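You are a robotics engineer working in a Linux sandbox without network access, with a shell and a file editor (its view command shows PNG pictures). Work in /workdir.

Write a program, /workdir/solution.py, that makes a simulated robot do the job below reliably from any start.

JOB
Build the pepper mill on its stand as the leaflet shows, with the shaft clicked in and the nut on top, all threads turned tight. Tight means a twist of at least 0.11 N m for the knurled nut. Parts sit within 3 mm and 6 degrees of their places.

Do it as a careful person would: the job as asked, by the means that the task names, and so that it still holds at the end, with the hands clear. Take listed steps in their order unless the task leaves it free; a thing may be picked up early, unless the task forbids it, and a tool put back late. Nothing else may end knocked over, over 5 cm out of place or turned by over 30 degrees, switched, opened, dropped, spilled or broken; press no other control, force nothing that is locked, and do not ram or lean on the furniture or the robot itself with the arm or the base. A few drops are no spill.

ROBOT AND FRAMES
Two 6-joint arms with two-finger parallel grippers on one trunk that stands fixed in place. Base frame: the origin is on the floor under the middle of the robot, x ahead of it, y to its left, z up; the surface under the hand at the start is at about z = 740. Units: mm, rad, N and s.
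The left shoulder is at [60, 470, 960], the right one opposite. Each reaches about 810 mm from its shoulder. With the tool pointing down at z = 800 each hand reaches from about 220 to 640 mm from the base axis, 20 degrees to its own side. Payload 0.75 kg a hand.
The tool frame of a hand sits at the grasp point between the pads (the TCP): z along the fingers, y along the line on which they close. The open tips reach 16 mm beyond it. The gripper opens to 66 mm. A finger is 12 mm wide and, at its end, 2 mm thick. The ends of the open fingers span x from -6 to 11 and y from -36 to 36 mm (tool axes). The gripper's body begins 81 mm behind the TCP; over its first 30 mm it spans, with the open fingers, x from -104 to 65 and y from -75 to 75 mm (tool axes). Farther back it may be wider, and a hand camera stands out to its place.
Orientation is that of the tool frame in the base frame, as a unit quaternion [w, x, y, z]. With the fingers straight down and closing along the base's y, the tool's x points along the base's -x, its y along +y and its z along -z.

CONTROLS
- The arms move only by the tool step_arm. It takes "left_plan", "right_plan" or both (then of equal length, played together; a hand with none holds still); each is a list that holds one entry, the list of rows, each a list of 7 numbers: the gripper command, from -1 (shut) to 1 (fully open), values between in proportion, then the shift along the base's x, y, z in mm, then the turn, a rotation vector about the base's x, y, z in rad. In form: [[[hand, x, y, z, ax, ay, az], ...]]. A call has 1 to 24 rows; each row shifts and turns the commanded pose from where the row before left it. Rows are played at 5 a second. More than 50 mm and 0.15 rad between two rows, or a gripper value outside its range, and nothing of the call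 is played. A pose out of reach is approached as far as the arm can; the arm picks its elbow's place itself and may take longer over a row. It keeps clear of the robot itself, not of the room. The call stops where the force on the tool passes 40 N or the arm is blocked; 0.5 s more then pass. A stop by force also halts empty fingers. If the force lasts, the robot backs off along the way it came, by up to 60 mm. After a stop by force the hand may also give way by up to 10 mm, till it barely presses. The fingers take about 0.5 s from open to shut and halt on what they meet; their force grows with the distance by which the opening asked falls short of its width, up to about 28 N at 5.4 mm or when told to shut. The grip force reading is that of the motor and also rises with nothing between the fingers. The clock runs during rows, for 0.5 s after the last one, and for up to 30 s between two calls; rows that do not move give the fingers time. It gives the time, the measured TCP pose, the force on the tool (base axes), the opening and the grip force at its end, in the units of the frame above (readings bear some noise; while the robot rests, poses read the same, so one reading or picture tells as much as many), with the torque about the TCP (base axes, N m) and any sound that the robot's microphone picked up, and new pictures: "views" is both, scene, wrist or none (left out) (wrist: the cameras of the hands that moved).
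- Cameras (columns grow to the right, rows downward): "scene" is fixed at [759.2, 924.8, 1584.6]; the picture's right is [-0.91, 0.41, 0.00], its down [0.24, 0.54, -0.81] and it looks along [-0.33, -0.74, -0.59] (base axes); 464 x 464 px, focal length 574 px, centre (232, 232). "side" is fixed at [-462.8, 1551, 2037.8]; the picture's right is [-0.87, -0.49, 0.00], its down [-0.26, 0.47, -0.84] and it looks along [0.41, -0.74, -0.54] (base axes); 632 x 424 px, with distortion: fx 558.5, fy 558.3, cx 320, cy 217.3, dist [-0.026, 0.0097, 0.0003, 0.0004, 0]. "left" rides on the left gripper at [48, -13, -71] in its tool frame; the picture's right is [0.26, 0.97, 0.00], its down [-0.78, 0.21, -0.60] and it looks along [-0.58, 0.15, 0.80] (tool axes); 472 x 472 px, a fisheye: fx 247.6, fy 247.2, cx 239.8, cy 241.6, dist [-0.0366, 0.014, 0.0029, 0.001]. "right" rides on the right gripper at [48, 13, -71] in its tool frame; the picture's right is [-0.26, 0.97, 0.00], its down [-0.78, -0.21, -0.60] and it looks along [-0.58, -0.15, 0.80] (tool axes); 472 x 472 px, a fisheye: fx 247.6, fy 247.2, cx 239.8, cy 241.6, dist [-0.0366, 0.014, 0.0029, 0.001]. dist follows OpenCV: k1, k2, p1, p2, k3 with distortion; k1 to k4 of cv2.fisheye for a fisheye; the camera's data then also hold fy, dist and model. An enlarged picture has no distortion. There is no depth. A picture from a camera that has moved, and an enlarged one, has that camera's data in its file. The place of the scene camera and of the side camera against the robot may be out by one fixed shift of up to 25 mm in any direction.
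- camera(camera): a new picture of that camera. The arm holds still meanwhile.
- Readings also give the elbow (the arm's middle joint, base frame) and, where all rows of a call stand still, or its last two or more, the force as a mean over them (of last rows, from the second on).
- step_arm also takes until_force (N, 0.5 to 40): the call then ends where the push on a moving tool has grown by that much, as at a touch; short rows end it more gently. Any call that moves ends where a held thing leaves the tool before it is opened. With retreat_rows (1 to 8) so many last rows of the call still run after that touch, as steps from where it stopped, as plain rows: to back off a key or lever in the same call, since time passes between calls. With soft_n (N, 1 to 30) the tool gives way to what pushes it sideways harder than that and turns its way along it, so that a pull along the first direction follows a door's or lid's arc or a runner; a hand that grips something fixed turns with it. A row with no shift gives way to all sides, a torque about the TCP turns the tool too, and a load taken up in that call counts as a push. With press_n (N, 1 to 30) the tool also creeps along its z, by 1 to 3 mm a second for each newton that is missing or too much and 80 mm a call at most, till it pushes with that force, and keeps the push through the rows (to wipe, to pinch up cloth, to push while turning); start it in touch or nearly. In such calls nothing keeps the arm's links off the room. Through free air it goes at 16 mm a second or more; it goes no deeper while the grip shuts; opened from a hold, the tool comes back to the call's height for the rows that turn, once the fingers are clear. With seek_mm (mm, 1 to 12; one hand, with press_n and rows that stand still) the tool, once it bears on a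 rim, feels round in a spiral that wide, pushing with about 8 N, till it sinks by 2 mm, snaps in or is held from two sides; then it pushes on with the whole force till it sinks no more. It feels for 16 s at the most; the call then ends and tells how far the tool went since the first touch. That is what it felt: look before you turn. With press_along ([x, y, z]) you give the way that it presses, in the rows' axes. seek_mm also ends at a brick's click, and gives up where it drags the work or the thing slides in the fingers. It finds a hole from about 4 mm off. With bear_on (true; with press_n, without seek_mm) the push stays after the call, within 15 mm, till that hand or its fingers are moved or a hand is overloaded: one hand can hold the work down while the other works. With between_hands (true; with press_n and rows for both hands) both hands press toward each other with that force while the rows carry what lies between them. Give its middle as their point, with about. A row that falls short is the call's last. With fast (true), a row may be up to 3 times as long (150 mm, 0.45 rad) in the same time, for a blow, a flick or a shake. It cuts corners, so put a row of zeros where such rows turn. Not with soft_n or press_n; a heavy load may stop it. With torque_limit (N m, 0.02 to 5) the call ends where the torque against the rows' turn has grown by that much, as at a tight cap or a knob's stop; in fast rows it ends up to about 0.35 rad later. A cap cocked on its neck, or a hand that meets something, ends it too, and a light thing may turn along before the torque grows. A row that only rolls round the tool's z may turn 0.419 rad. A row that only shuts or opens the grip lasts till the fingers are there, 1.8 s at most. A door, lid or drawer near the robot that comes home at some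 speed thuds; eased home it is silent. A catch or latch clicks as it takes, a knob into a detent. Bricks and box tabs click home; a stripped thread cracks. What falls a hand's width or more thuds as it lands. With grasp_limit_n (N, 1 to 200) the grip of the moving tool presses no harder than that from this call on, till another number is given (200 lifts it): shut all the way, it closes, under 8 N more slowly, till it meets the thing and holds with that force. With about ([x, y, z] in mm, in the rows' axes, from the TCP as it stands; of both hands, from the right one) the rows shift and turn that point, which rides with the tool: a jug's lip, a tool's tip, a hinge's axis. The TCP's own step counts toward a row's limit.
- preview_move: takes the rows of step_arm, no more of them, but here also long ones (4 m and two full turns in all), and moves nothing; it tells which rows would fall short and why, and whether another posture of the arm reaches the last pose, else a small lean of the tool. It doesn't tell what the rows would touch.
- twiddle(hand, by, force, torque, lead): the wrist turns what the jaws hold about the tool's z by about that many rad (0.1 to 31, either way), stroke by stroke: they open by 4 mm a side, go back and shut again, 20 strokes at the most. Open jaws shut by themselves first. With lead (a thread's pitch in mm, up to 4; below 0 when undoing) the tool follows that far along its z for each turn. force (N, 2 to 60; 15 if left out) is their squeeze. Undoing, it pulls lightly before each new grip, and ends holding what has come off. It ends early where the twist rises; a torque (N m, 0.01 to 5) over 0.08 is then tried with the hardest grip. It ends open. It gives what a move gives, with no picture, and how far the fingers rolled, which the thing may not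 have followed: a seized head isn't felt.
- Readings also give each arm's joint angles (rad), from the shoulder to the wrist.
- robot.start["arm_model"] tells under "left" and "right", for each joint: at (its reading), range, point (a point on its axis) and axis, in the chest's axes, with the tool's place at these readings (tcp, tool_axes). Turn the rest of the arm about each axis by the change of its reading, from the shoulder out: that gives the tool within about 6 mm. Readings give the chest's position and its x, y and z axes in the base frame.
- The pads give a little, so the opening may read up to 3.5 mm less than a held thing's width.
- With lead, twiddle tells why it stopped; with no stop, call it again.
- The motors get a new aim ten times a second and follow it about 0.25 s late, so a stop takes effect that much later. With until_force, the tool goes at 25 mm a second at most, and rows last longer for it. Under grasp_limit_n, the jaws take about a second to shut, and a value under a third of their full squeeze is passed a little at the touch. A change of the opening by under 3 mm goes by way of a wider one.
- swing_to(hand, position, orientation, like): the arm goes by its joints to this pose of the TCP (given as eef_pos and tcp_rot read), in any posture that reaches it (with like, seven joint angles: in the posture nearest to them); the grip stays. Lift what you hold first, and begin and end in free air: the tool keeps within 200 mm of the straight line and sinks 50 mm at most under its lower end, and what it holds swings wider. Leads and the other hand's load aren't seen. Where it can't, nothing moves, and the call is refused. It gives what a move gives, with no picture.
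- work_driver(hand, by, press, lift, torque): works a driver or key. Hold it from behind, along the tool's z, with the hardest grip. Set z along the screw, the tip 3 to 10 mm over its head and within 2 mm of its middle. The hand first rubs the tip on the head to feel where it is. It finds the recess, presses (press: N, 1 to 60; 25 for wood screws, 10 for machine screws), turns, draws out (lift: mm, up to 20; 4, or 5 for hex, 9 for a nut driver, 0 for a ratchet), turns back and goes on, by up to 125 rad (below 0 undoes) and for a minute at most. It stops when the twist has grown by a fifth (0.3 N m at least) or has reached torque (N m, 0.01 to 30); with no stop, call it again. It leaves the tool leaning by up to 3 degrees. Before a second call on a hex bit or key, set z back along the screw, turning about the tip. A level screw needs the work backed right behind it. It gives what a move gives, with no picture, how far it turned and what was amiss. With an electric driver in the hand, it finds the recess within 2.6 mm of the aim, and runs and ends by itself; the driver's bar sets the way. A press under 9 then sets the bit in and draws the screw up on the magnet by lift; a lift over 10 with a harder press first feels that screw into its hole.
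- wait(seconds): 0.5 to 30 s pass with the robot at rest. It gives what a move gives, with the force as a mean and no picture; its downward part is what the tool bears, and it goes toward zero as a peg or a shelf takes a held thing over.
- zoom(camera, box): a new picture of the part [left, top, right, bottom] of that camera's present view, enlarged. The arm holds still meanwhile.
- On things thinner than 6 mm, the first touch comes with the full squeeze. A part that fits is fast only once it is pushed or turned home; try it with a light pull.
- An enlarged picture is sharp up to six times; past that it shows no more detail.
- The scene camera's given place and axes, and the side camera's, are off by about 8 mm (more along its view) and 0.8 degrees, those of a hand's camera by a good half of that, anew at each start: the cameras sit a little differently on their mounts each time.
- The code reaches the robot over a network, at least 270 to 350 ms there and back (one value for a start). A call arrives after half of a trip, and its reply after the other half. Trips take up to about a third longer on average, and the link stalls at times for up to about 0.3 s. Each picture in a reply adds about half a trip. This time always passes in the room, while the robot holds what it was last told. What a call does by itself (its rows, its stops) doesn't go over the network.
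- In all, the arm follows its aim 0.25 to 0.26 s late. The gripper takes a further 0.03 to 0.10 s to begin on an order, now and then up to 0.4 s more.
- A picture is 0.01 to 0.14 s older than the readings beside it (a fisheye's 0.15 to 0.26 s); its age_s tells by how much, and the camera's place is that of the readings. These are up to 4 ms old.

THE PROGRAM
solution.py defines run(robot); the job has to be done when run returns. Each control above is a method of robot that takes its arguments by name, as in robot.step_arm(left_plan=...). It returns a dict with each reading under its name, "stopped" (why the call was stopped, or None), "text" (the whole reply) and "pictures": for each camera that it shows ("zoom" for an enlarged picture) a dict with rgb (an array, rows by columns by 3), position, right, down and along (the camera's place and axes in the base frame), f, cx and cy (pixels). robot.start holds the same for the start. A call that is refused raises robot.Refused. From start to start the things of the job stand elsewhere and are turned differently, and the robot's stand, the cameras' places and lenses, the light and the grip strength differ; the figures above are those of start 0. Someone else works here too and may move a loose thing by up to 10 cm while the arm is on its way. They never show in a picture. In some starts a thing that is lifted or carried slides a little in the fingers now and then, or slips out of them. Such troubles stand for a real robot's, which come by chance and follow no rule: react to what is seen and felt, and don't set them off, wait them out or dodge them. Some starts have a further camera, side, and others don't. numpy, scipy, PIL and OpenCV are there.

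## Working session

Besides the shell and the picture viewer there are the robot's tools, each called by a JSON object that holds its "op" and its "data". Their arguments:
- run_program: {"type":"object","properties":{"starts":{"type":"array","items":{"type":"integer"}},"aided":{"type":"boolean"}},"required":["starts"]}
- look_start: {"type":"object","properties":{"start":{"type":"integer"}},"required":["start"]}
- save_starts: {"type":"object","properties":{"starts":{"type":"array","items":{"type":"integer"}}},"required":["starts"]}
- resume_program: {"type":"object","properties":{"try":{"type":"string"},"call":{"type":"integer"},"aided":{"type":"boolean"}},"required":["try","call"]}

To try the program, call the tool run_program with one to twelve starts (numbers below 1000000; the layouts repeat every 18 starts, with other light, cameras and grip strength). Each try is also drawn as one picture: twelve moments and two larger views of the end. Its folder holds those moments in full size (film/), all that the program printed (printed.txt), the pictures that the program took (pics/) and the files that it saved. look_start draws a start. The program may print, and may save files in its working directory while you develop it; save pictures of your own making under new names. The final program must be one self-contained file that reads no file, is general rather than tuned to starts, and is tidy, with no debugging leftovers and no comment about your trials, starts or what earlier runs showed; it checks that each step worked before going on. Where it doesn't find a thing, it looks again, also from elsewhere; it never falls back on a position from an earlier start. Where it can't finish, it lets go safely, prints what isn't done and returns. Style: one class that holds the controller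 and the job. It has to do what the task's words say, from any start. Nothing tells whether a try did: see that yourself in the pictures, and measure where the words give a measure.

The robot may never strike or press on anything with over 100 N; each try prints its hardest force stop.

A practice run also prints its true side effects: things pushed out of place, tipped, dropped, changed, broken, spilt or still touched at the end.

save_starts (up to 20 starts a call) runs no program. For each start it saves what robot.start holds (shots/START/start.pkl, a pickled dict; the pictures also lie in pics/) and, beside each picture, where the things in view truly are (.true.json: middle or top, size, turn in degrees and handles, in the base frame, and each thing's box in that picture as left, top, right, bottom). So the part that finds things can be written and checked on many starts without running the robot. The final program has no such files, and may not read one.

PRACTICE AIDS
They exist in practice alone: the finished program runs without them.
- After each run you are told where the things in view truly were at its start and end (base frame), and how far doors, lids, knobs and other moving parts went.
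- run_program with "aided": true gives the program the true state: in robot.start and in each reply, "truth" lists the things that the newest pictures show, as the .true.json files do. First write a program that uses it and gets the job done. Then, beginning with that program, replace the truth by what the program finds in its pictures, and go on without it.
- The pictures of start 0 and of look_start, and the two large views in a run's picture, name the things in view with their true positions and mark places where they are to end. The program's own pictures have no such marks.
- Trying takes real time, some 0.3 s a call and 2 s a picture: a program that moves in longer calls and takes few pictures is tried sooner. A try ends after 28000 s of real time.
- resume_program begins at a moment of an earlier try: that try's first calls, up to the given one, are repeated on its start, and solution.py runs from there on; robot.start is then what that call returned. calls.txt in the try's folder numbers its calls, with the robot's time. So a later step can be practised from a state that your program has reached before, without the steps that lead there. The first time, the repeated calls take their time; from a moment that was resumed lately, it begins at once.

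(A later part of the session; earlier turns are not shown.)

```bash
cd /workdir && cat src/d_parts.py src/e_find.py
```

```text
# ------------------------------------------------------------------ the parts

TABLE = 740.0
BOARD = 10.0
SOCKET = [16.7, 5, 20.8, 5, 20.8, 0]
ROD = 5.2


def spigot(z):
    return [20.3, z, 20.3, z + 4, 19.3, z + 5, 16.7, z + 5]


SHAPES = {
    "stand": solid([0, 0, 89, 0, 89, 22, 0, 22], [square(15.2, 22), square(138.5, 22, 108.5)], (0, 1, 2), True),
    "shaft": solid([0, 0, 7, 0, 7, 10, 26, 10, 26, 14, 9, 14, 6.5, 28, 2.6, 28, 2.6, 205, 2.5, 205, 2.5, 219,
                    1.6, 220, 0, 220],
                   [[(x, y, z), (x, y, z + 35)] for x, y, _ in square(ROD, 0)[:4] for z in range(30, 205, 35)]
                   + [square(ROD, 205)], (1, 6, 7, 8)),
    "ring": solid([9.5, 0.9, 12, 0, 13.5, 0, 16, 0.9, 16, 13.1, 13.5, 14, 12, 14, 9.5, 13.1]),
    "spring": solid([4.5, 0.5, 5.9, 0.5, 5.9, 20.3, 4.5, 20.3]),
    "foot": solid([16.7, 0, 27.8, 0, 28.2, 4, 28.2, 25, 27.4, 32, 25.7, 35, 23.7, 36] + spigot(36)),
    "band": solid(SOCKET + [26, 0, 27.3, 2.5, 27.8, 7, 27.3, 11, 25.8, 13.6] + spigot(14)),
    "waist": solid(SOCKET + [26.6, 0, 23.4, 10, 22.3, 22.5, 23.1, 35, 25.7, 45] + spigot(45)),
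    "window": solid(SOCKET + [26.8, 0, 26.8, 24, 20.3, 24, 20.3, 29, 16.7, 29], clear=True),
    "shoulder": solid(SOCKET + [26.7, 0, 27.7, 5, 28.1, 10, 27.5, 18, 25.4, 26, 23.2, 29, 21.3, 30, 17.7, 30,
                                16.7, 29]),
    "bush": solid([4.1, 0, 15.6, 0, 15.6, 8, 19.5, 8, 19.5, 15.3, 18, 16, 4.1, 16]),
    "plate": solid([2.8, 0, 13, 0, 13, 3, 7, 3, 7, 11.6, 5.5, 12, 2.8, 12], [square(5.7, 12), square(5.7, 0)], (6,)),
    "head": solid([4, 5, 14, 5, 14, 0, 20, 0, 24.3, 4.5, 26.9, 12, 27.9, 19, 27.2, 27.5, 24.6, 34, 20.4, 40,
                   14, 44.3, 9, 46, 4, 46]),
    "nut": solid([2.7, 1.2, 3.8, 0, 7, 0, 7, 3.8, 10.8, 3.8, 10.8, 12.8, 10, 13.2, 9, 16.2, 4.6, 17.6, 0, 18,
                  0, 12, 2.7, 12]),
}
# The order of the leaflet, and how high each part sits on the shaft (the shaft: on the stand).
SEATS = {"shaft": 12, "ring": 14, "spring": 28, "foot": 14, "band": 50, "waist": 64, "window": 109,
         "shoulder": 133, "bush": 155, "plate": 171, "head": 163, "nut": 209}
# The parts that fit the shaft closely, and how far over their base the bore begins.
BORES = {"spring": 0, "bush": 0, "plate": 0, "head": 12}
TIP = solid([0, 185, 2.6, 185, 2.6, 205, 2.5, 205, 2.5, 219, 1.6, 220, 0, 220],
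            [[(x, y, 185), (x, y, 205)] for x, y, _ in square(ROD, 0)[:4]] + [square(ROD, 205)], (0, 1, 2))
HOLE = solid([0, 0, 11, 0, 11, 22, 0, 22], [square(15.2, 22)], (0, 1, 2), True)
# The window's upper half: through the lower one, the edges of the waist show.
WINDOW_TOP = solid([16.7, 10, 26.8, 10, 26.8, 24, 20.3, 24, 20.3, 29, 16.7, 29], plain=(0,), clear=True)
COIL_PITCH = 2.95
# The turns of a lying spring seem so much higher than they are.
COIL_RISE = 4.0
THREAD_PITCH = 0.8
# How high over its seat the nut rests on the start of the thread.
THREAD_START = 4.5
# The shaft as it blocks the view.
SCREEN = solid([0, 8, 27, 8, 27, 16, 10, 16, 5.5, 32, 5.5, 222, 0, 222])
BOARD_EDGES = solid([0, 0, 175, 0, 175, BOARD, 0, BOARD], [square(300, BOARD, 180)], (0, 1, 2), True)
BLOCK_EDGES = solid([0, 0, 40, 0, 40, 12, 0, 12], [square(56, 12), square(15.2, 12)], (0, 1, 2), True)
# What stands on the works board: place, half width and height.
BOARD_FITTINGS = ((103, 43, 28, 12), (104, -42, 2, 12), (-94, -48, 3, 12))

# Brightness, redness and blueness of each part against the table, and how widely they vary.
COLOURS = {
    "stand": (-0.27, -0.19, 0.25, 1), "shaft": (-0.05, -0.15, 0.18, 2), "ring": (0.22, -0.135, 0.16, 1),
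    "spring": (-0.2, -0.1, 0.14, 1.2), "foot": (-0.52, 0.06, 0.03, 1.2), "band": (0.27, -0.04, -0.04, 1),
    "waist": (-0.55, 0.38, -0.2, 1.2), "window": (0.33, -0.07, 0.115, 1), "shoulder": (-0.45, 0.19, 0.28, 1.3),
    "bush": (-0.7, -0.155, 0.2, 1), "plate": (-0.15, 0.09, -0.72, 1.2), "head": (-0.2, 0.38, -0.2, 1),
    "nut": (0.0, -0.14, 0.18, 1.2)}
# The edge score of a good match, from afar and from near by.
GOOD_SCORES = {
    "stand": (0.5, 0.38), "shaft": (0.38, 0.38), "ring": (0.49, 0.38), "spring": (0.36, 0.25), "foot": (0.33, 0.34),
    "band": (0.36, 0.33), "waist": (0.34, 0.31), "window": (0.19, 0.22), "shoulder": (0.36, 0.3), "bush": (0.5, 0.33),
    "plate": (0.4, 0.33), "head": (0.39, 0.29), "nut": (0.39, 0.25)}

SEARCH_ORDER = ("ring", "bush", "plate", "shoulder", "head", "waist", "band", "foot", "stand", "shaft", "window",
                "nut", "spring")
# The score of a sighting that was measured from near by.
MEASURED = 2.0


# ------------------------------------------------------------------ finding the parts


def middle_of(shape, frame):
    return apply(frame, [0, 0, min(shape.height / 2, 25)])


def lowest(shape, frame):
    """The height of the part's lowest point; of a long part, that of its heavy end."""
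    r, z = shape.outline[shape.outline[:, 1] < 60].T
    return (frame[2, 3] + z * frame[2, 2] - r * np.hypot(*frame[2, :2])).min()


def resting_poses(name):
    """Lists of the ways in which a part may rest, its middle over the origin: the likely ones first."""
    shape = SHAPES[name]

    def ways(tilts, bearings, floors, yaws=(0,)):
        frames = []
        for tilt, bearing, floor, yaw in itertools.product(tilts, RING[::64 // bearings], floors, yaws):
            frame = spin(2, bearing) @ spin(1, np.radians(tilt)) @ spin(2, np.radians(yaw))
            frames.append(shift(*-middle_of(shape, frame)[:2], TABLE + floor - lowest(shape, frame)) @ frame)
        return frames

    if name == "stand":
        return [ways([0], 1, [0], range(0, 180, 4))]
    standing = ways([0], 1, [0, BOARD])
    if name == "shaft":
        return [standing, ways([93, 100, 108], 64, [0]) + ways([95], 64, [BOARD]) + ways([25, 50], 32, [0])]
    if name == "spring":
        return [standing, [frame for frame in ways([90], 32, [0, BOARD]) if frame[1, 2] > -0.01]]
    slopes = np.degrees(np.arcsin(np.minimum(BOARD / shape.radius * np.array([0.6, 0.9]), 0.7)))
    return [standing + ways(slopes, 8, [0]) + ways([180], 1, [0, BOARD]),
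            ways([90], 16, [0, BOARD]) + ways(180 - slopes, 8, [0])]


def at_rest(shape, frame):
    """The misfit of a part against the table or the board under it."""
    low = lowest(shape, frame) - TABLE
    return (low - BOARD * (low > BOARD / 2)) / 2.5


def level_at(height):
    """The prior for a thing that lies flat at this height."""
    return lambda frame: np.r_[(frame[2, 3] - height) / 1.5, frame[:2, 2] / 0.002]


def near(expected, distance, angle):
    """The prior for a thing within so many mm and rad of the expected pose."""
    return lambda frame: gap(expected, frame) / np.r_[np.ones(3) * distance, np.ones(3) * angle]


def best_views(views, spot, count):
    """The views that show this spot most sharply."""
    around = spot + revolved(25, 0, RING[::16])
    views = [view for view in views if in_sight(view, around).sum() >= 3]
    return sorted(views, key=lambda view: pixel_size(view, spot))[:count]


def locate(name, spot, views, frames, within, coarse=1.4):
    """The best fit of a part near the spot, starting from these poses. Gives its score and its frame."""
    shape = SHAPES[name]
    steps = np.arange(-within, within + 0.1, coarse)
    shifts = np.array([(x, y, 0) for x in steps for y in steps if np.hypot(x, y) <= within + 0.1])
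    small = [shrunk(view, spot, coarse) for view in views]
    guesses = []
    for frame in frames:
        frame = shift(spot[0], spot[1]) @ frame
        scores = sweep(shape, frame, small, shifts)
        guesses.append((scores.max(), shift(*shifts[scores.argmax()]) @ frame))
    results = []
    for _, frame in sorted(guesses, key=lambda guess: -guess[0])[:3]:
        frame, _ = fit(shape, frame, views, lambda f: at_rest(shape, f), (1.8, 1.4, 1.0, 0.7, 0.5))
        results.append((sweep(shape, frame, views, np.zeros((1, 3)))[0], frame))
    return max(results, key=lambda result: result[0])


def evidence(shape, frame, views):
    """How much of the shape's edges the views show, each allowed a small error of its aim."""
    total = 0.0
    for view in views:
        view = shrunk(view, frame[:3, 3], 0.25)
        steps = np.arange(-2, 3) * max(pixel_size(view, frame[:3, 3]), 0.25)
        nearby = np.array([(x, y, 0) for x in steps for y in steps]) @ view["frame"][:3, :3].T
        total += sweep(shape, frame, [view], nearby, 100).max()
    return total / len(views)


def best_turn(shape, frame, views, prior):
    """Finds how a part with a square hole or rod is turned about its axis."""
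    frames = [frame @ spin(2, yaw) for yaw in np.radians(np.arange(-45, 45, 7.5))]
    frames.sort(key=lambda frame: -evidence(shape, frame, views))
    frames = [fit(shape, frame, views, prior, (0.7, 0.5, 0.4, 0.3, 0.3))[0] for frame in frames[:3]]
    return max(frames, key=lambda frame: evidence(shape, frame, views))


def ball(across, up, step):
    """Shifts on a grid, so far across and so far up and down."""
    steps = np.arange(-int(across / step), int(across / step) + 1) * step
    return np.array([(x, y, z) for x in steps for y in steps for z in np.linspace(-up, up, int(up / step * 1.3) + 1)
                     if np.hypot(x, y) <= across])


def search(shape, frames, views, shifts, size, prior, count):
    """Sweeps each pose over the views at so many mm a pixel and fits the best: (evidence, pose), best first."""
    small = [shrunk(view, middle_of(shape, frames[0]), size) for view in views]
    finer = [shrunk(view, middle_of(shape, frames[0]), size / 2) for view in views]
    guesses = []
    for frame in frames:
        scores = sweep(shape, frame, small, shifts, 150)
        guesses.append((scores.max(), shift(*shifts[scores.argmax()]) @ frame))
    fits = [fit(shape, frame, finer, prior, np.array([2, 1.5, 1.1, 0.8, 0.6, 0.5]) * size)[0]
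            for _, frame in sorted(guesses, key=lambda guess: -guess[0])[:count]]
    return sorted(((evidence(shape, frame, views), frame) for frame in fits), key=lambda result: -result[0])


def refit(shape, frames, views, prior, across, up, slack=0.0004):
    """The best fit near these poses, of which the first is the expected one: its evidence and its pose."""
    size = float(np.clip(shape.radius / 40, 0.25, 0.5))
    small = [shrunk(view, apply(frames[0], shape.outline[:, 1].max() * UP), size) for view in views]
    shifts, starts = ball(across, up, 1.6 * size), []
    for frame in frames:
        scores = sweep(shape, frame, small, shifts, 100)
        for _ in range(4):
            best = scores.argmax()
            starts.append((scores[best], shift(*shifts[best]) @ frame))
            scores[np.linalg.norm((shifts - shifts[best]) * [1, 1, 0.5], axis=1) < 1.5] = -1
    starts = frames[:1] + [frame for _, frame in sorted(starts, key=lambda start: -start[0])[:4]]
    fits = [fit(shape, frame, views, prior, np.array([3, 2.4, 1.8, 1.3, 1, 0.8, 0.7]) * size, slack)[0] for frame in starts]
    results = [(evidence(shape, frame, views), frame) for frame in fits]
    return max(results, key=lambda result: result[0] - 0.003 * (prior(result[1]) ** 2).sum())


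def tipped(shape, frame, angles):
    """The pose, and the same tipped to all sides about the part's middle."""
    middle = shift(z=min(shape.height / 2, 25))
    return [frame] + [frame @ middle @ pose(turn=revolved(np.radians(angle), 0, bearing)) @ inverse(middle)
                      for angle in angles for bearing in RING[::8]]


def stripes_of(view, point):
    """The view's fine light and dark stripes, from -1 to 1."""
    def draw(rgb):
        size, tone = pixel_size(view, point), np.log(rgb.mean(-1, dtype=np.float32) + 30)
        band = cv2.GaussianBlur(tone, (0, 0), 0.25 / size) - cv2.GaussianBlur(tone, (0, 0), 1.2 / size)
        return band / np.sqrt(cv2.GaussianBlur(band * band, (0, 0), 0.8 / size) + 0.01)

    return redrawn(view, ("stripes",), draw)["rgb"]


def coil_match(frame, view, shifts):
    """How clearly the view shows the turns of the spring at each of these shifts of its pose."""
    eye, middle = apply(inverse(frame), view["frame"][:3, 3]), middle_of(SHAPES["spring"], frame)
    z, aside = (grid.ravel() for grid in np.meshgrid(np.arange(1, 20, 0.7), np.linspace(-1.25, 1.25, 11)))
    points = apply(frame, revolved(5.2, z, np.arctan2(eye[1], eye[0]) + aside))
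    wave = (np.exp(1j * (2 * np.pi * z / COIL_PITCH - aside)) * np.cos(0.6 * aside)).astype(np.complex64)
    seen, stripes = in_sight(view, points), stripes_of(view, middle)
    cells = np.rint(project(view, points[seen])).astype(int) @ [1, stripes.shape[1]]
    moves = np.rint(project(view, middle + shifts) - project(view, middle)).astype(int) @ [1, stripes.shape[1]]
    return np.abs(wave[seen] @ stripes.take(cells[:, None] + moves, mode="clip")) / np.abs(wave).sum()


def lying_coil(frames, views, shifts):
    """Of these poses and shifts of the lying spring, the one whose turns all views show best: (match, pose)."""
    scores = np.array([np.prod([coil_match(frame, view, shifts + COIL_RISE * UP) for view in views], axis=0)
                       for frame in frames])
    best, moved = np.unravel_index(scores.argmax(), scores.shape)
    return scores.max() ** (1 / len(views)), shift(*shifts[moved]) @ frames[best]


def measure(name, guess, views, within=14.0):
    """The pose of a resting part from close views; it lies within so many mm of the guess."""
    shape, spot = SHAPES[name], middle_of(SHAPES[name], guess)
    size = float(np.clip(shape.radius / 16, 0.6, 0.9))
    frames = [guess] + [shift(*spot[:2]) @ frame for frame in sum(resting_poses(name), [])]
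    groups = [[frame for frame in frames if round(lean_of(frame) / 90) == attitude] for attitude in range(3)]

    def prior(frame):
        return at_rest(shape, frame)

    if name == "spring":
        _, frame = lying_coil(groups[1], views, ball(within, 4, 1.2))
        score, frame = lying_coil(tipped(shape, frame, (3, 6)), views, ball(2, 2, 0.4))
        if score > 0.22:
            return frame
        groups = groups[:1]
    results = []
    for group in filter(None, groups):
        _, frame = search(shape, group, views, ball(within, 4, 1.4 * size), size, prior, 6)[0]
        score, frame = search(shape, tipped(shape, frame, (6, 12)), views, ball(4, 4, size), 0.8 * size, prior, 3)[0]
        results.append((score * (1 if lean_of(frame) < 60 else 0.7 if name == "window" else 0.85), frame))
    frame = max(results, key=lambda result: result[0])[1]
    square_lean = 90 * round(lean_of(frame) / 90)
    squarely = abs(lean_of(frame) - square_lean) < (20 if name == "spring" else 2 if name == "shaft" else 5)

    def final_prior(f):
        return np.r_[prior(f), squarely * (f[2:3, 2] if square_lean == 90 else f[:2, 2]) / 0.004]

    frame, _ = fit(shape, frame, views, final_prior, (0.8, 0.6, 0.5, 0.4, 0.3, 0.3))
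    return best_turn(shape, frame, views, final_prior) if name in KEYED else frame


def pose_on_mill(name, shape, seat, views):
    """The pose of a part on the mill and its evidence; seated, unless the views speak clearly against that."""
    score, frame = refit(shape, [seat], views, near(seat, (4, 4, 2), 0.02), 5, 2, 0.002)
    frames = tipped(shape, seat @ shift(z=3), (8,)) + [seat @ shift(z=z) for z in (6, 13)]
    others = [refit(shape, frames, views, near(seat, 8, 0.03 if name == "spring" else 0.15), 5, 3, 0.002)]
    if max(score, others[0][0]) < 0.7 * GOOD_SCORES[name][1]:
        frames = tipped(shape, seat @ shift(z=8), (8, 16, 24))
        others += search(shape, frames, views, ball(14, 8, 1.2), 0.8, near(seat, 15, 0.4), 5)[:1]
    return max([(score, frame)] + others, key=lambda result: result[0] * (1.12 if result[1] is frame else 1))


def tones(view, pixels):
    """Brightness, redness and blueness of pixels, against those of the table."""
    tone = np.log(sample(view["rgb"], pixels) + 8.0) - view["wood"]
    return np.stack([tone[..., 1], tone[..., 0] - tone[..., 1], tone[..., 2] - tone[..., 1]], -1)


def all_tones(view):
    return tones(view, np.dstack(np.indices(view["rgb"].shape[:2])[::-1]))


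def greyness(view):
    """How surely each pixel shows grey metal and not wood."""
    tone = all_tones(view)
    return np.clip((tone[..., 2] - tone[..., 1] - 0.08) / 0.2, 0, 1) * np.clip(2 * tone[..., 0] + 1.8, 0, 1)


def colour_of(shape, frame, views):
    """The part's usual tones in the views."""
    r, z = shape.skin[:, :2].T if len(shape.skin) else (np.array([20.0, 35.0, 50.0]), np.full(3, shape.height))
    points = apply(frame, revolved(r[:, None], z[:, None], RING[::4]).reshape(-1, 3))
    found = [np.zeros((0, 3))]
    for view in views:
        seen = in_sight(view, points) & ~hidden_by(shape, frame, points, view["frame"][:3, 3])
        if seen.any():
            found.append(tones(view, project(view, points[seen])[None])[0])
    return np.median(np.vstack(found), axis=0) if len(found) > 1 else np.full(3, 9.0)


def table_tone(view, tint=None):
    """The logarithm of the table's colour in this view; the tint is that of the camera's other views."""
    spots = np.dstack(np.meshgrid(np.arange(300, 700, 6), np.arange(-700, 700, 6), TABLE)).reshape(-1, 3)
    pixels = project(view, spots[in_sight(view, spots)])
    if len(pixels) < 200:
        pixels = np.argwhere(free_pixels(view))[::20, ::-1]
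    tone = np.log(sample(view["rgb"], pixels[None, :30000])[0] + 8.0)
    chroma = tone - tone[:, 1:2]
    tint = np.median(chroma, axis=0) if tint is None else tint
    woody = np.argsort(np.abs(chroma - tint).sum(1))[:len(tone) // 4 + 1]
    return tint + np.median(tone[woody, 1])


def colour_miss(name, tone):
    *usual, doubt = COLOURS[name]
    spread = np.array([0.2, 0.03, 0.035]) + np.abs(usual) * [0, 0.15, 0.15]
    return (((tone - usual) / (spread * doubt)) ** 2).sum(-1)


def match(name, frame, views, close):
    """How much the views show this part in this pose: nearly 1 where it is, under a half where it is not."""
    shape = SHAPES[name]
    if not close:
        edges = np.mean([sweep(shape, frame, [view], ball(1.2, 0, 0.8)).max() for view in views[:1] + views])
    elif name != "spring":
        edges = evidence(shape, frame, views)
    elif lean_of(frame) > 45:
        edges = 0.6 * lying_coil([frame], views, ball(1, 1, 0.5))[0]
    else:
        turns = max(coil_match(frame, view, ball(1, 1, 0.5)).max() for view in views)
        edges = min(evidence(shape, frame, views), 2 * turns - 0.12)
    miss = colour_miss(name, colour_of(shape, frame, views))
    return min(edges / GOOD_SCORES[name][close], 1.1) - 0.3 * np.log(1 + miss / 4)


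# ------------------------------------------------------------------ the map of the table

CELL = 2.0
CELLS = np.dstack(np.meshgrid(np.arange(170, 800, CELL), np.arange(-800, 800, CELL), TABLE + 5,
                              indexing="ij"))


def cell_of(points):
    cell = np.rint((np.asarray(points)[..., :2] - CELLS[0, 0, :2]) / CELL).astype(int)
    return np.clip(cell[..., 0], 0, CELLS.shape[0] - 1), np.clip(cell[..., 1], 0, CELLS.shape[1] - 1)


def disc(radius):
    size = 2 * int(round(radius / CELL)) + 1
    return cv2.getStructuringElement(cv2.MORPH_ELLIPSE, (size, size))


def on_map(view, image):
    """An image of the view's size laid on the table; NaN where the view shows none of it."""
    pixels = project(view, CELLS)
    laid = sample(image.astype(np.float32), pixels)
    laid[~(in_picture(view, pixels) & (sample(free_pixels(view), pixels) > 0))] = np.nan
    return laid


def table_tones(views):
    """The tones of each cell of the table, as most of the views show them."""
    layers, tone = [on_map(view, all_tones(view)).astype(np.float16) for view in views], []
    for row in range(len(CELLS)):
        ranked = np.sort([layer[row].astype(np.float32) for layer in layers], axis=0)
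        middle = np.maximum(np.isfinite(ranked).sum(0, keepdims=True) - 1, 0) // 2
        tone.append(np.take_along_axis(ranked, middle, 0)[0])
    return np.nan_to_num(tone, nan=3.0)


def box(frame, half_x, half_y, radius, height):
    """An obstacle: an upright prism on a rectangle that is rounded out by the radius."""
    corners = apply(frame, list(itertools.product(*[(-size, size) for size in (half_x + radius, half_y + radius)],
                                                  (0, height))))
    return SimpleNamespace(back=inverse(frame), half=(half_x, half_y), radius=radius, height=height,
                           low=corners.min(0), high=corners.max(0))


def distance_to(obstacle, points):
    local = apply(obstacle.back, points)
    x, y = (np.abs(local[..., k]) - obstacle.half[k] for k in range(2))
    beside = np.hypot(np.maximum(x, 0), np.maximum(y, 0)) + np.minimum(np.maximum(x, y), 0) - obstacle.radius
    return np.maximum(beside, np.abs(local[..., 2] - obstacle.height / 2) - obstacle.height / 2)


def find_boards(tone, views):
    """The frames of the two boards, which are paler and yellower than the table."""
    pale = 4 * (-tone[..., 1] - tone[..., 2]) + tone[..., 0]
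    woody = (np.abs(tone[..., 1:]).max(-1) < 0.25) & (tone[..., 0] > -0.4)
    pale = np.where(woody, np.clip(pale, -0.3, 1.0), 0).astype(np.float32)
    x, y = np.indices((201, 201)) * CELL - 100 * CELL
    scores, yaws, boards = np.zeros(pale.shape), np.zeros(pale.shape), []
    for yaw in np.radians(np.arange(0, 180, 2)):
        out = np.maximum(np.abs(x * np.cos(yaw) + y * np.sin(yaw)) - 150,
                         np.abs(y * np.cos(yaw) - x * np.sin(yaw)) - 90)
        kernel = np.where(np.abs(out) < 14, -np.sign(out), 0).astype(np.float32)
        score = cv2.filter2D(pale, -1, kernel, borderType=cv2.BORDER_CONSTANT)
        scores, yaws = np.maximum(scores, score), np.where(score > scores, yaw, yaws)
    for _ in range(2):
        cell = np.unravel_index(scores.argmax(), scores.shape)
        scores[np.linalg.norm(CELLS - CELLS[cell], axis=-1) < 200] = 0
        frame = shift(*CELLS[cell][:2], TABLE) @ spin(2, yaws[cell])
        boards.append(fit(BOARD_EDGES, frame, views, level_at(TABLE), (6, 5, 4, 3, 2, 1.5, 1))[0])
    return boards


def board_obstacles(boards, views):
    """Boxes for the boards and for the fittings of the one that shows the block."""
    nearby = np.array([(x, y, 0) for x in range(-4, 5) for y in range(-4, 5)])

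    def shows_block(top):
        block = top @ shift(*BOARD_FITTINGS[0][:2])
        return sweep(BLOCK_EDGES, block, best_views(views, block[:3, 3], 2), nearby).max()

    top = max((board @ shift(z=BOARD) @ spin(2, turn) for board in boards for turn in (0, np.pi)), key=shows_block)
    return ([box(board, 150, 90, 2, BOARD) for board in boards]
            + [box(top @ shift(x, y), half, half, 2, height) for x, y, half, height in BOARD_FITTINGS])


def table_map(views):
    """The table's cells, the boards, and the middles and heights of the large things on it."""
    tone = table_tones(views)
    wood = (np.abs(tone[..., 1:]).max(-1) < 0.14) & (tone[..., 0] > -0.7)
    broad = cv2.morphologyEx(wood.astype(np.uint8), cv2.MORPH_OPEN, disc(24))
    table = cv2.fillConvexPoly(np.zeros_like(broad), cv2.convexHull(cv2.findNonZero(broad)), 1)
    boards = board_obstacles(find_boards(tone, views), views)
    other = (~wood | (tone[..., 0] > 0.33)) & (cv2.erode(table, disc(6), borderValue=1) > 0)
    other = (other & (np.minimum(*(distance_to(board, CELLS) for board in boards[:2])) > 1)).astype(np.uint8)
    large = cv2.morphologyEx(cv2.morphologyEx(other, cv2.MORPH_CLOSE, disc(6)), cv2.MORPH_OPEN, disc(14))
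    count, labels, facts, _ = cv2.connectedComponentsWithStats(large)
    heights, middles = np.zeros(table.shape, np.float32), []
    for n in range(1, count):
        blob = labels == n
        if facts[n, cv2.CC_STAT_AREA] * CELL ** 2 > 6000:
            rise = 2.5 * CELL * ndimage.distance_transform_edt(blob) * blob[-12:].any()
            heights[blob] = np.minimum(45 + rise, 275)[blob]
            middles.append(CELLS[blob].mean(0))
    return SimpleNamespace(table=table > 0, boards=boards, heights=heights, middles=middles)


def ground_levels(ground, stand):
    """The height that the hand must stay above at each cell, apart from the parts and the boards."""
    heights = ground.heights * (distance_to(box(stand @ shift(z=-50), 70, 55, 25, 100), CELLS) > 0)
    table = cv2.dilate(ground.table.astype(np.uint8), disc(20))
    return np.where(table | (CELLS[..., 0] > 330), TABLE + cv2.dilate(heights, disc(14)), TABLE - 60)


def likely_spots(views, ground):
    """Places on the table that edges run round or that are grey, the clearest first."""
    clearness = np.zeros(CELLS.shape[:2], np.float32)
    for view in views:
        by_x, by_y = (slope / np.float32(100) for slope in slopes_of(view))
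        xx, xy, yy = [(a * b).sum(-1) * free_pixels(view) for a, b in ((by_x, by_x), (by_x, by_y), (by_y, by_y))]
        size = (view["frame"][2, 3] - TABLE - 20) / view["f"]
        y, x = np.indices((2 * int(32 / size) + 1,) * 2, np.float32) - int(32 / size)
        radius, angle = np.hypot(x, y) * size, 2 * np.arctan2(y, x)

        def mean_over(field, inner, outer, wave=1.0):
            ring = (radius >= inner) & (radius < outer)
            return cv2.filter2D(field, -1, wave * ring / ring.sum(), borderType=cv2.BORDER_CONSTANT)

        power, grey = 0.25 + xx + yy, greyness(view) * free_pixels(view)
        responses = [mean_over(grey, 0, 7) - 1.5 * mean_over(grey, 14, 22),
                     mean_over(grey, 0, 20) - 1.5 * mean_over(grey, 29, 32)]
        for inner, outer, gain in ((3, 9, 0.7), (7, 20, 1.0), (15, 30, 1.4)):
            responses.append(gain * (mean_over((xx - yy) / power, inner, outer, np.cos(angle))
                                     + mean_over(2 * xy / power, inner, outer, np.sin(angle))))
        clearness = np.fmax(clearness, on_map(view, np.max(responses, axis=0)))
    clearness *= cv2.erode(ground.table.astype(np.uint8), disc(4)) & (ground.heights < 50)
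    peaks = (clearness == cv2.dilate(clearness, disc(18))) & (clearness > 0.2)
    return CELLS[peaks][np.argsort(-clearness[peaks])][:45] + [0, 0, 10]


def sightings(name, spots, views, frames):
    """Matches of a part at those of the spots that show enough of its colour."""
    found = []
    patch = np.dstack(np.meshgrid(np.arange(-24, 25, 1.5), np.arange(-24, 25, 1.5), 0))
    for spot in spots:
        sharp = best_views(views, spot, 3)
        if sharp:
            area = (colour_miss(name, tones(sharp[0], project(sharp[0], spot + patch))) < 7).sum() * 1.5 ** 2
            if area > min(0.5 * SHAPES[name].radius ** 2, 120):
                _, frame = locate(name, spot, sharp, frames, 30 if name == "shaft" else 22)
                found.append(SimpleNamespace(name=name, frame=frame, score=match(name, frame, sharp, False)))
    return [sighting for sighting in found if sighting.score > 0.2]


def covers(name, frame, spot, margin):
    """Whether the spot lies on this part, seen from above."""
    shape = SHAPES[name]
    reach = 52 if name == "stand" else shape.radius
    return np.linalg.norm((middle_of(shape, frame) - spot)[:2]) < reach + margin


def clash(first, second):
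    """Whether two sightings are of one and the same thing."""
    return any(covers(a.name, a.frame, middle_of(SHAPES[b.name], b.frame), 4)
               for a, b in ((first, second), (second, first)))


def share_out(found):
    """One sighting for each part, no two of the same thing, so that they match best in all."""
    things, best = [], {}
    for sighting in sorted(found, key=lambda sighting: -sighting.score):
        k = next((k for k, thing in enumerate(things) if clash(thing, sighting)), len(things))
        things += [sighting] * (k == len(things))
        best.setdefault((list(SHAPES).index(sighting.name), k), sighting)
    scores = np.zeros((len(SHAPES), len(things)))
    for cell, sighting in best.items():
        scores[cell] = sighting.score ** 2
    cells = zip(*linear_sum_assignment(scores, maximize=True))
    return {best[cell].name: best[cell] for cell in cells if cell in best}


def identify(names, spots, views, found):
    """Adds sightings of these parts to those found; unlikely poses are tried for those that match badly."""
    found = list(found)
    for stage, name in itertools.product((0, 1), names):
        enough = 1.5 if name == "spring" or (name, stage) == ("nut", 0) else (0.85, 0.72)[stage]
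        sure = [s for s in share_out(found).values() if s.score > enough]
        if name not in [s.name for s in sure] and stage < len(resting_poses(name)):
            vacant = [spot for spot in spots if not any(covers(s.name, s.frame, spot, 3) for s in sure)]
            found += sightings(name, vacant, views, resting_poses(name)[stage])
    return found
```

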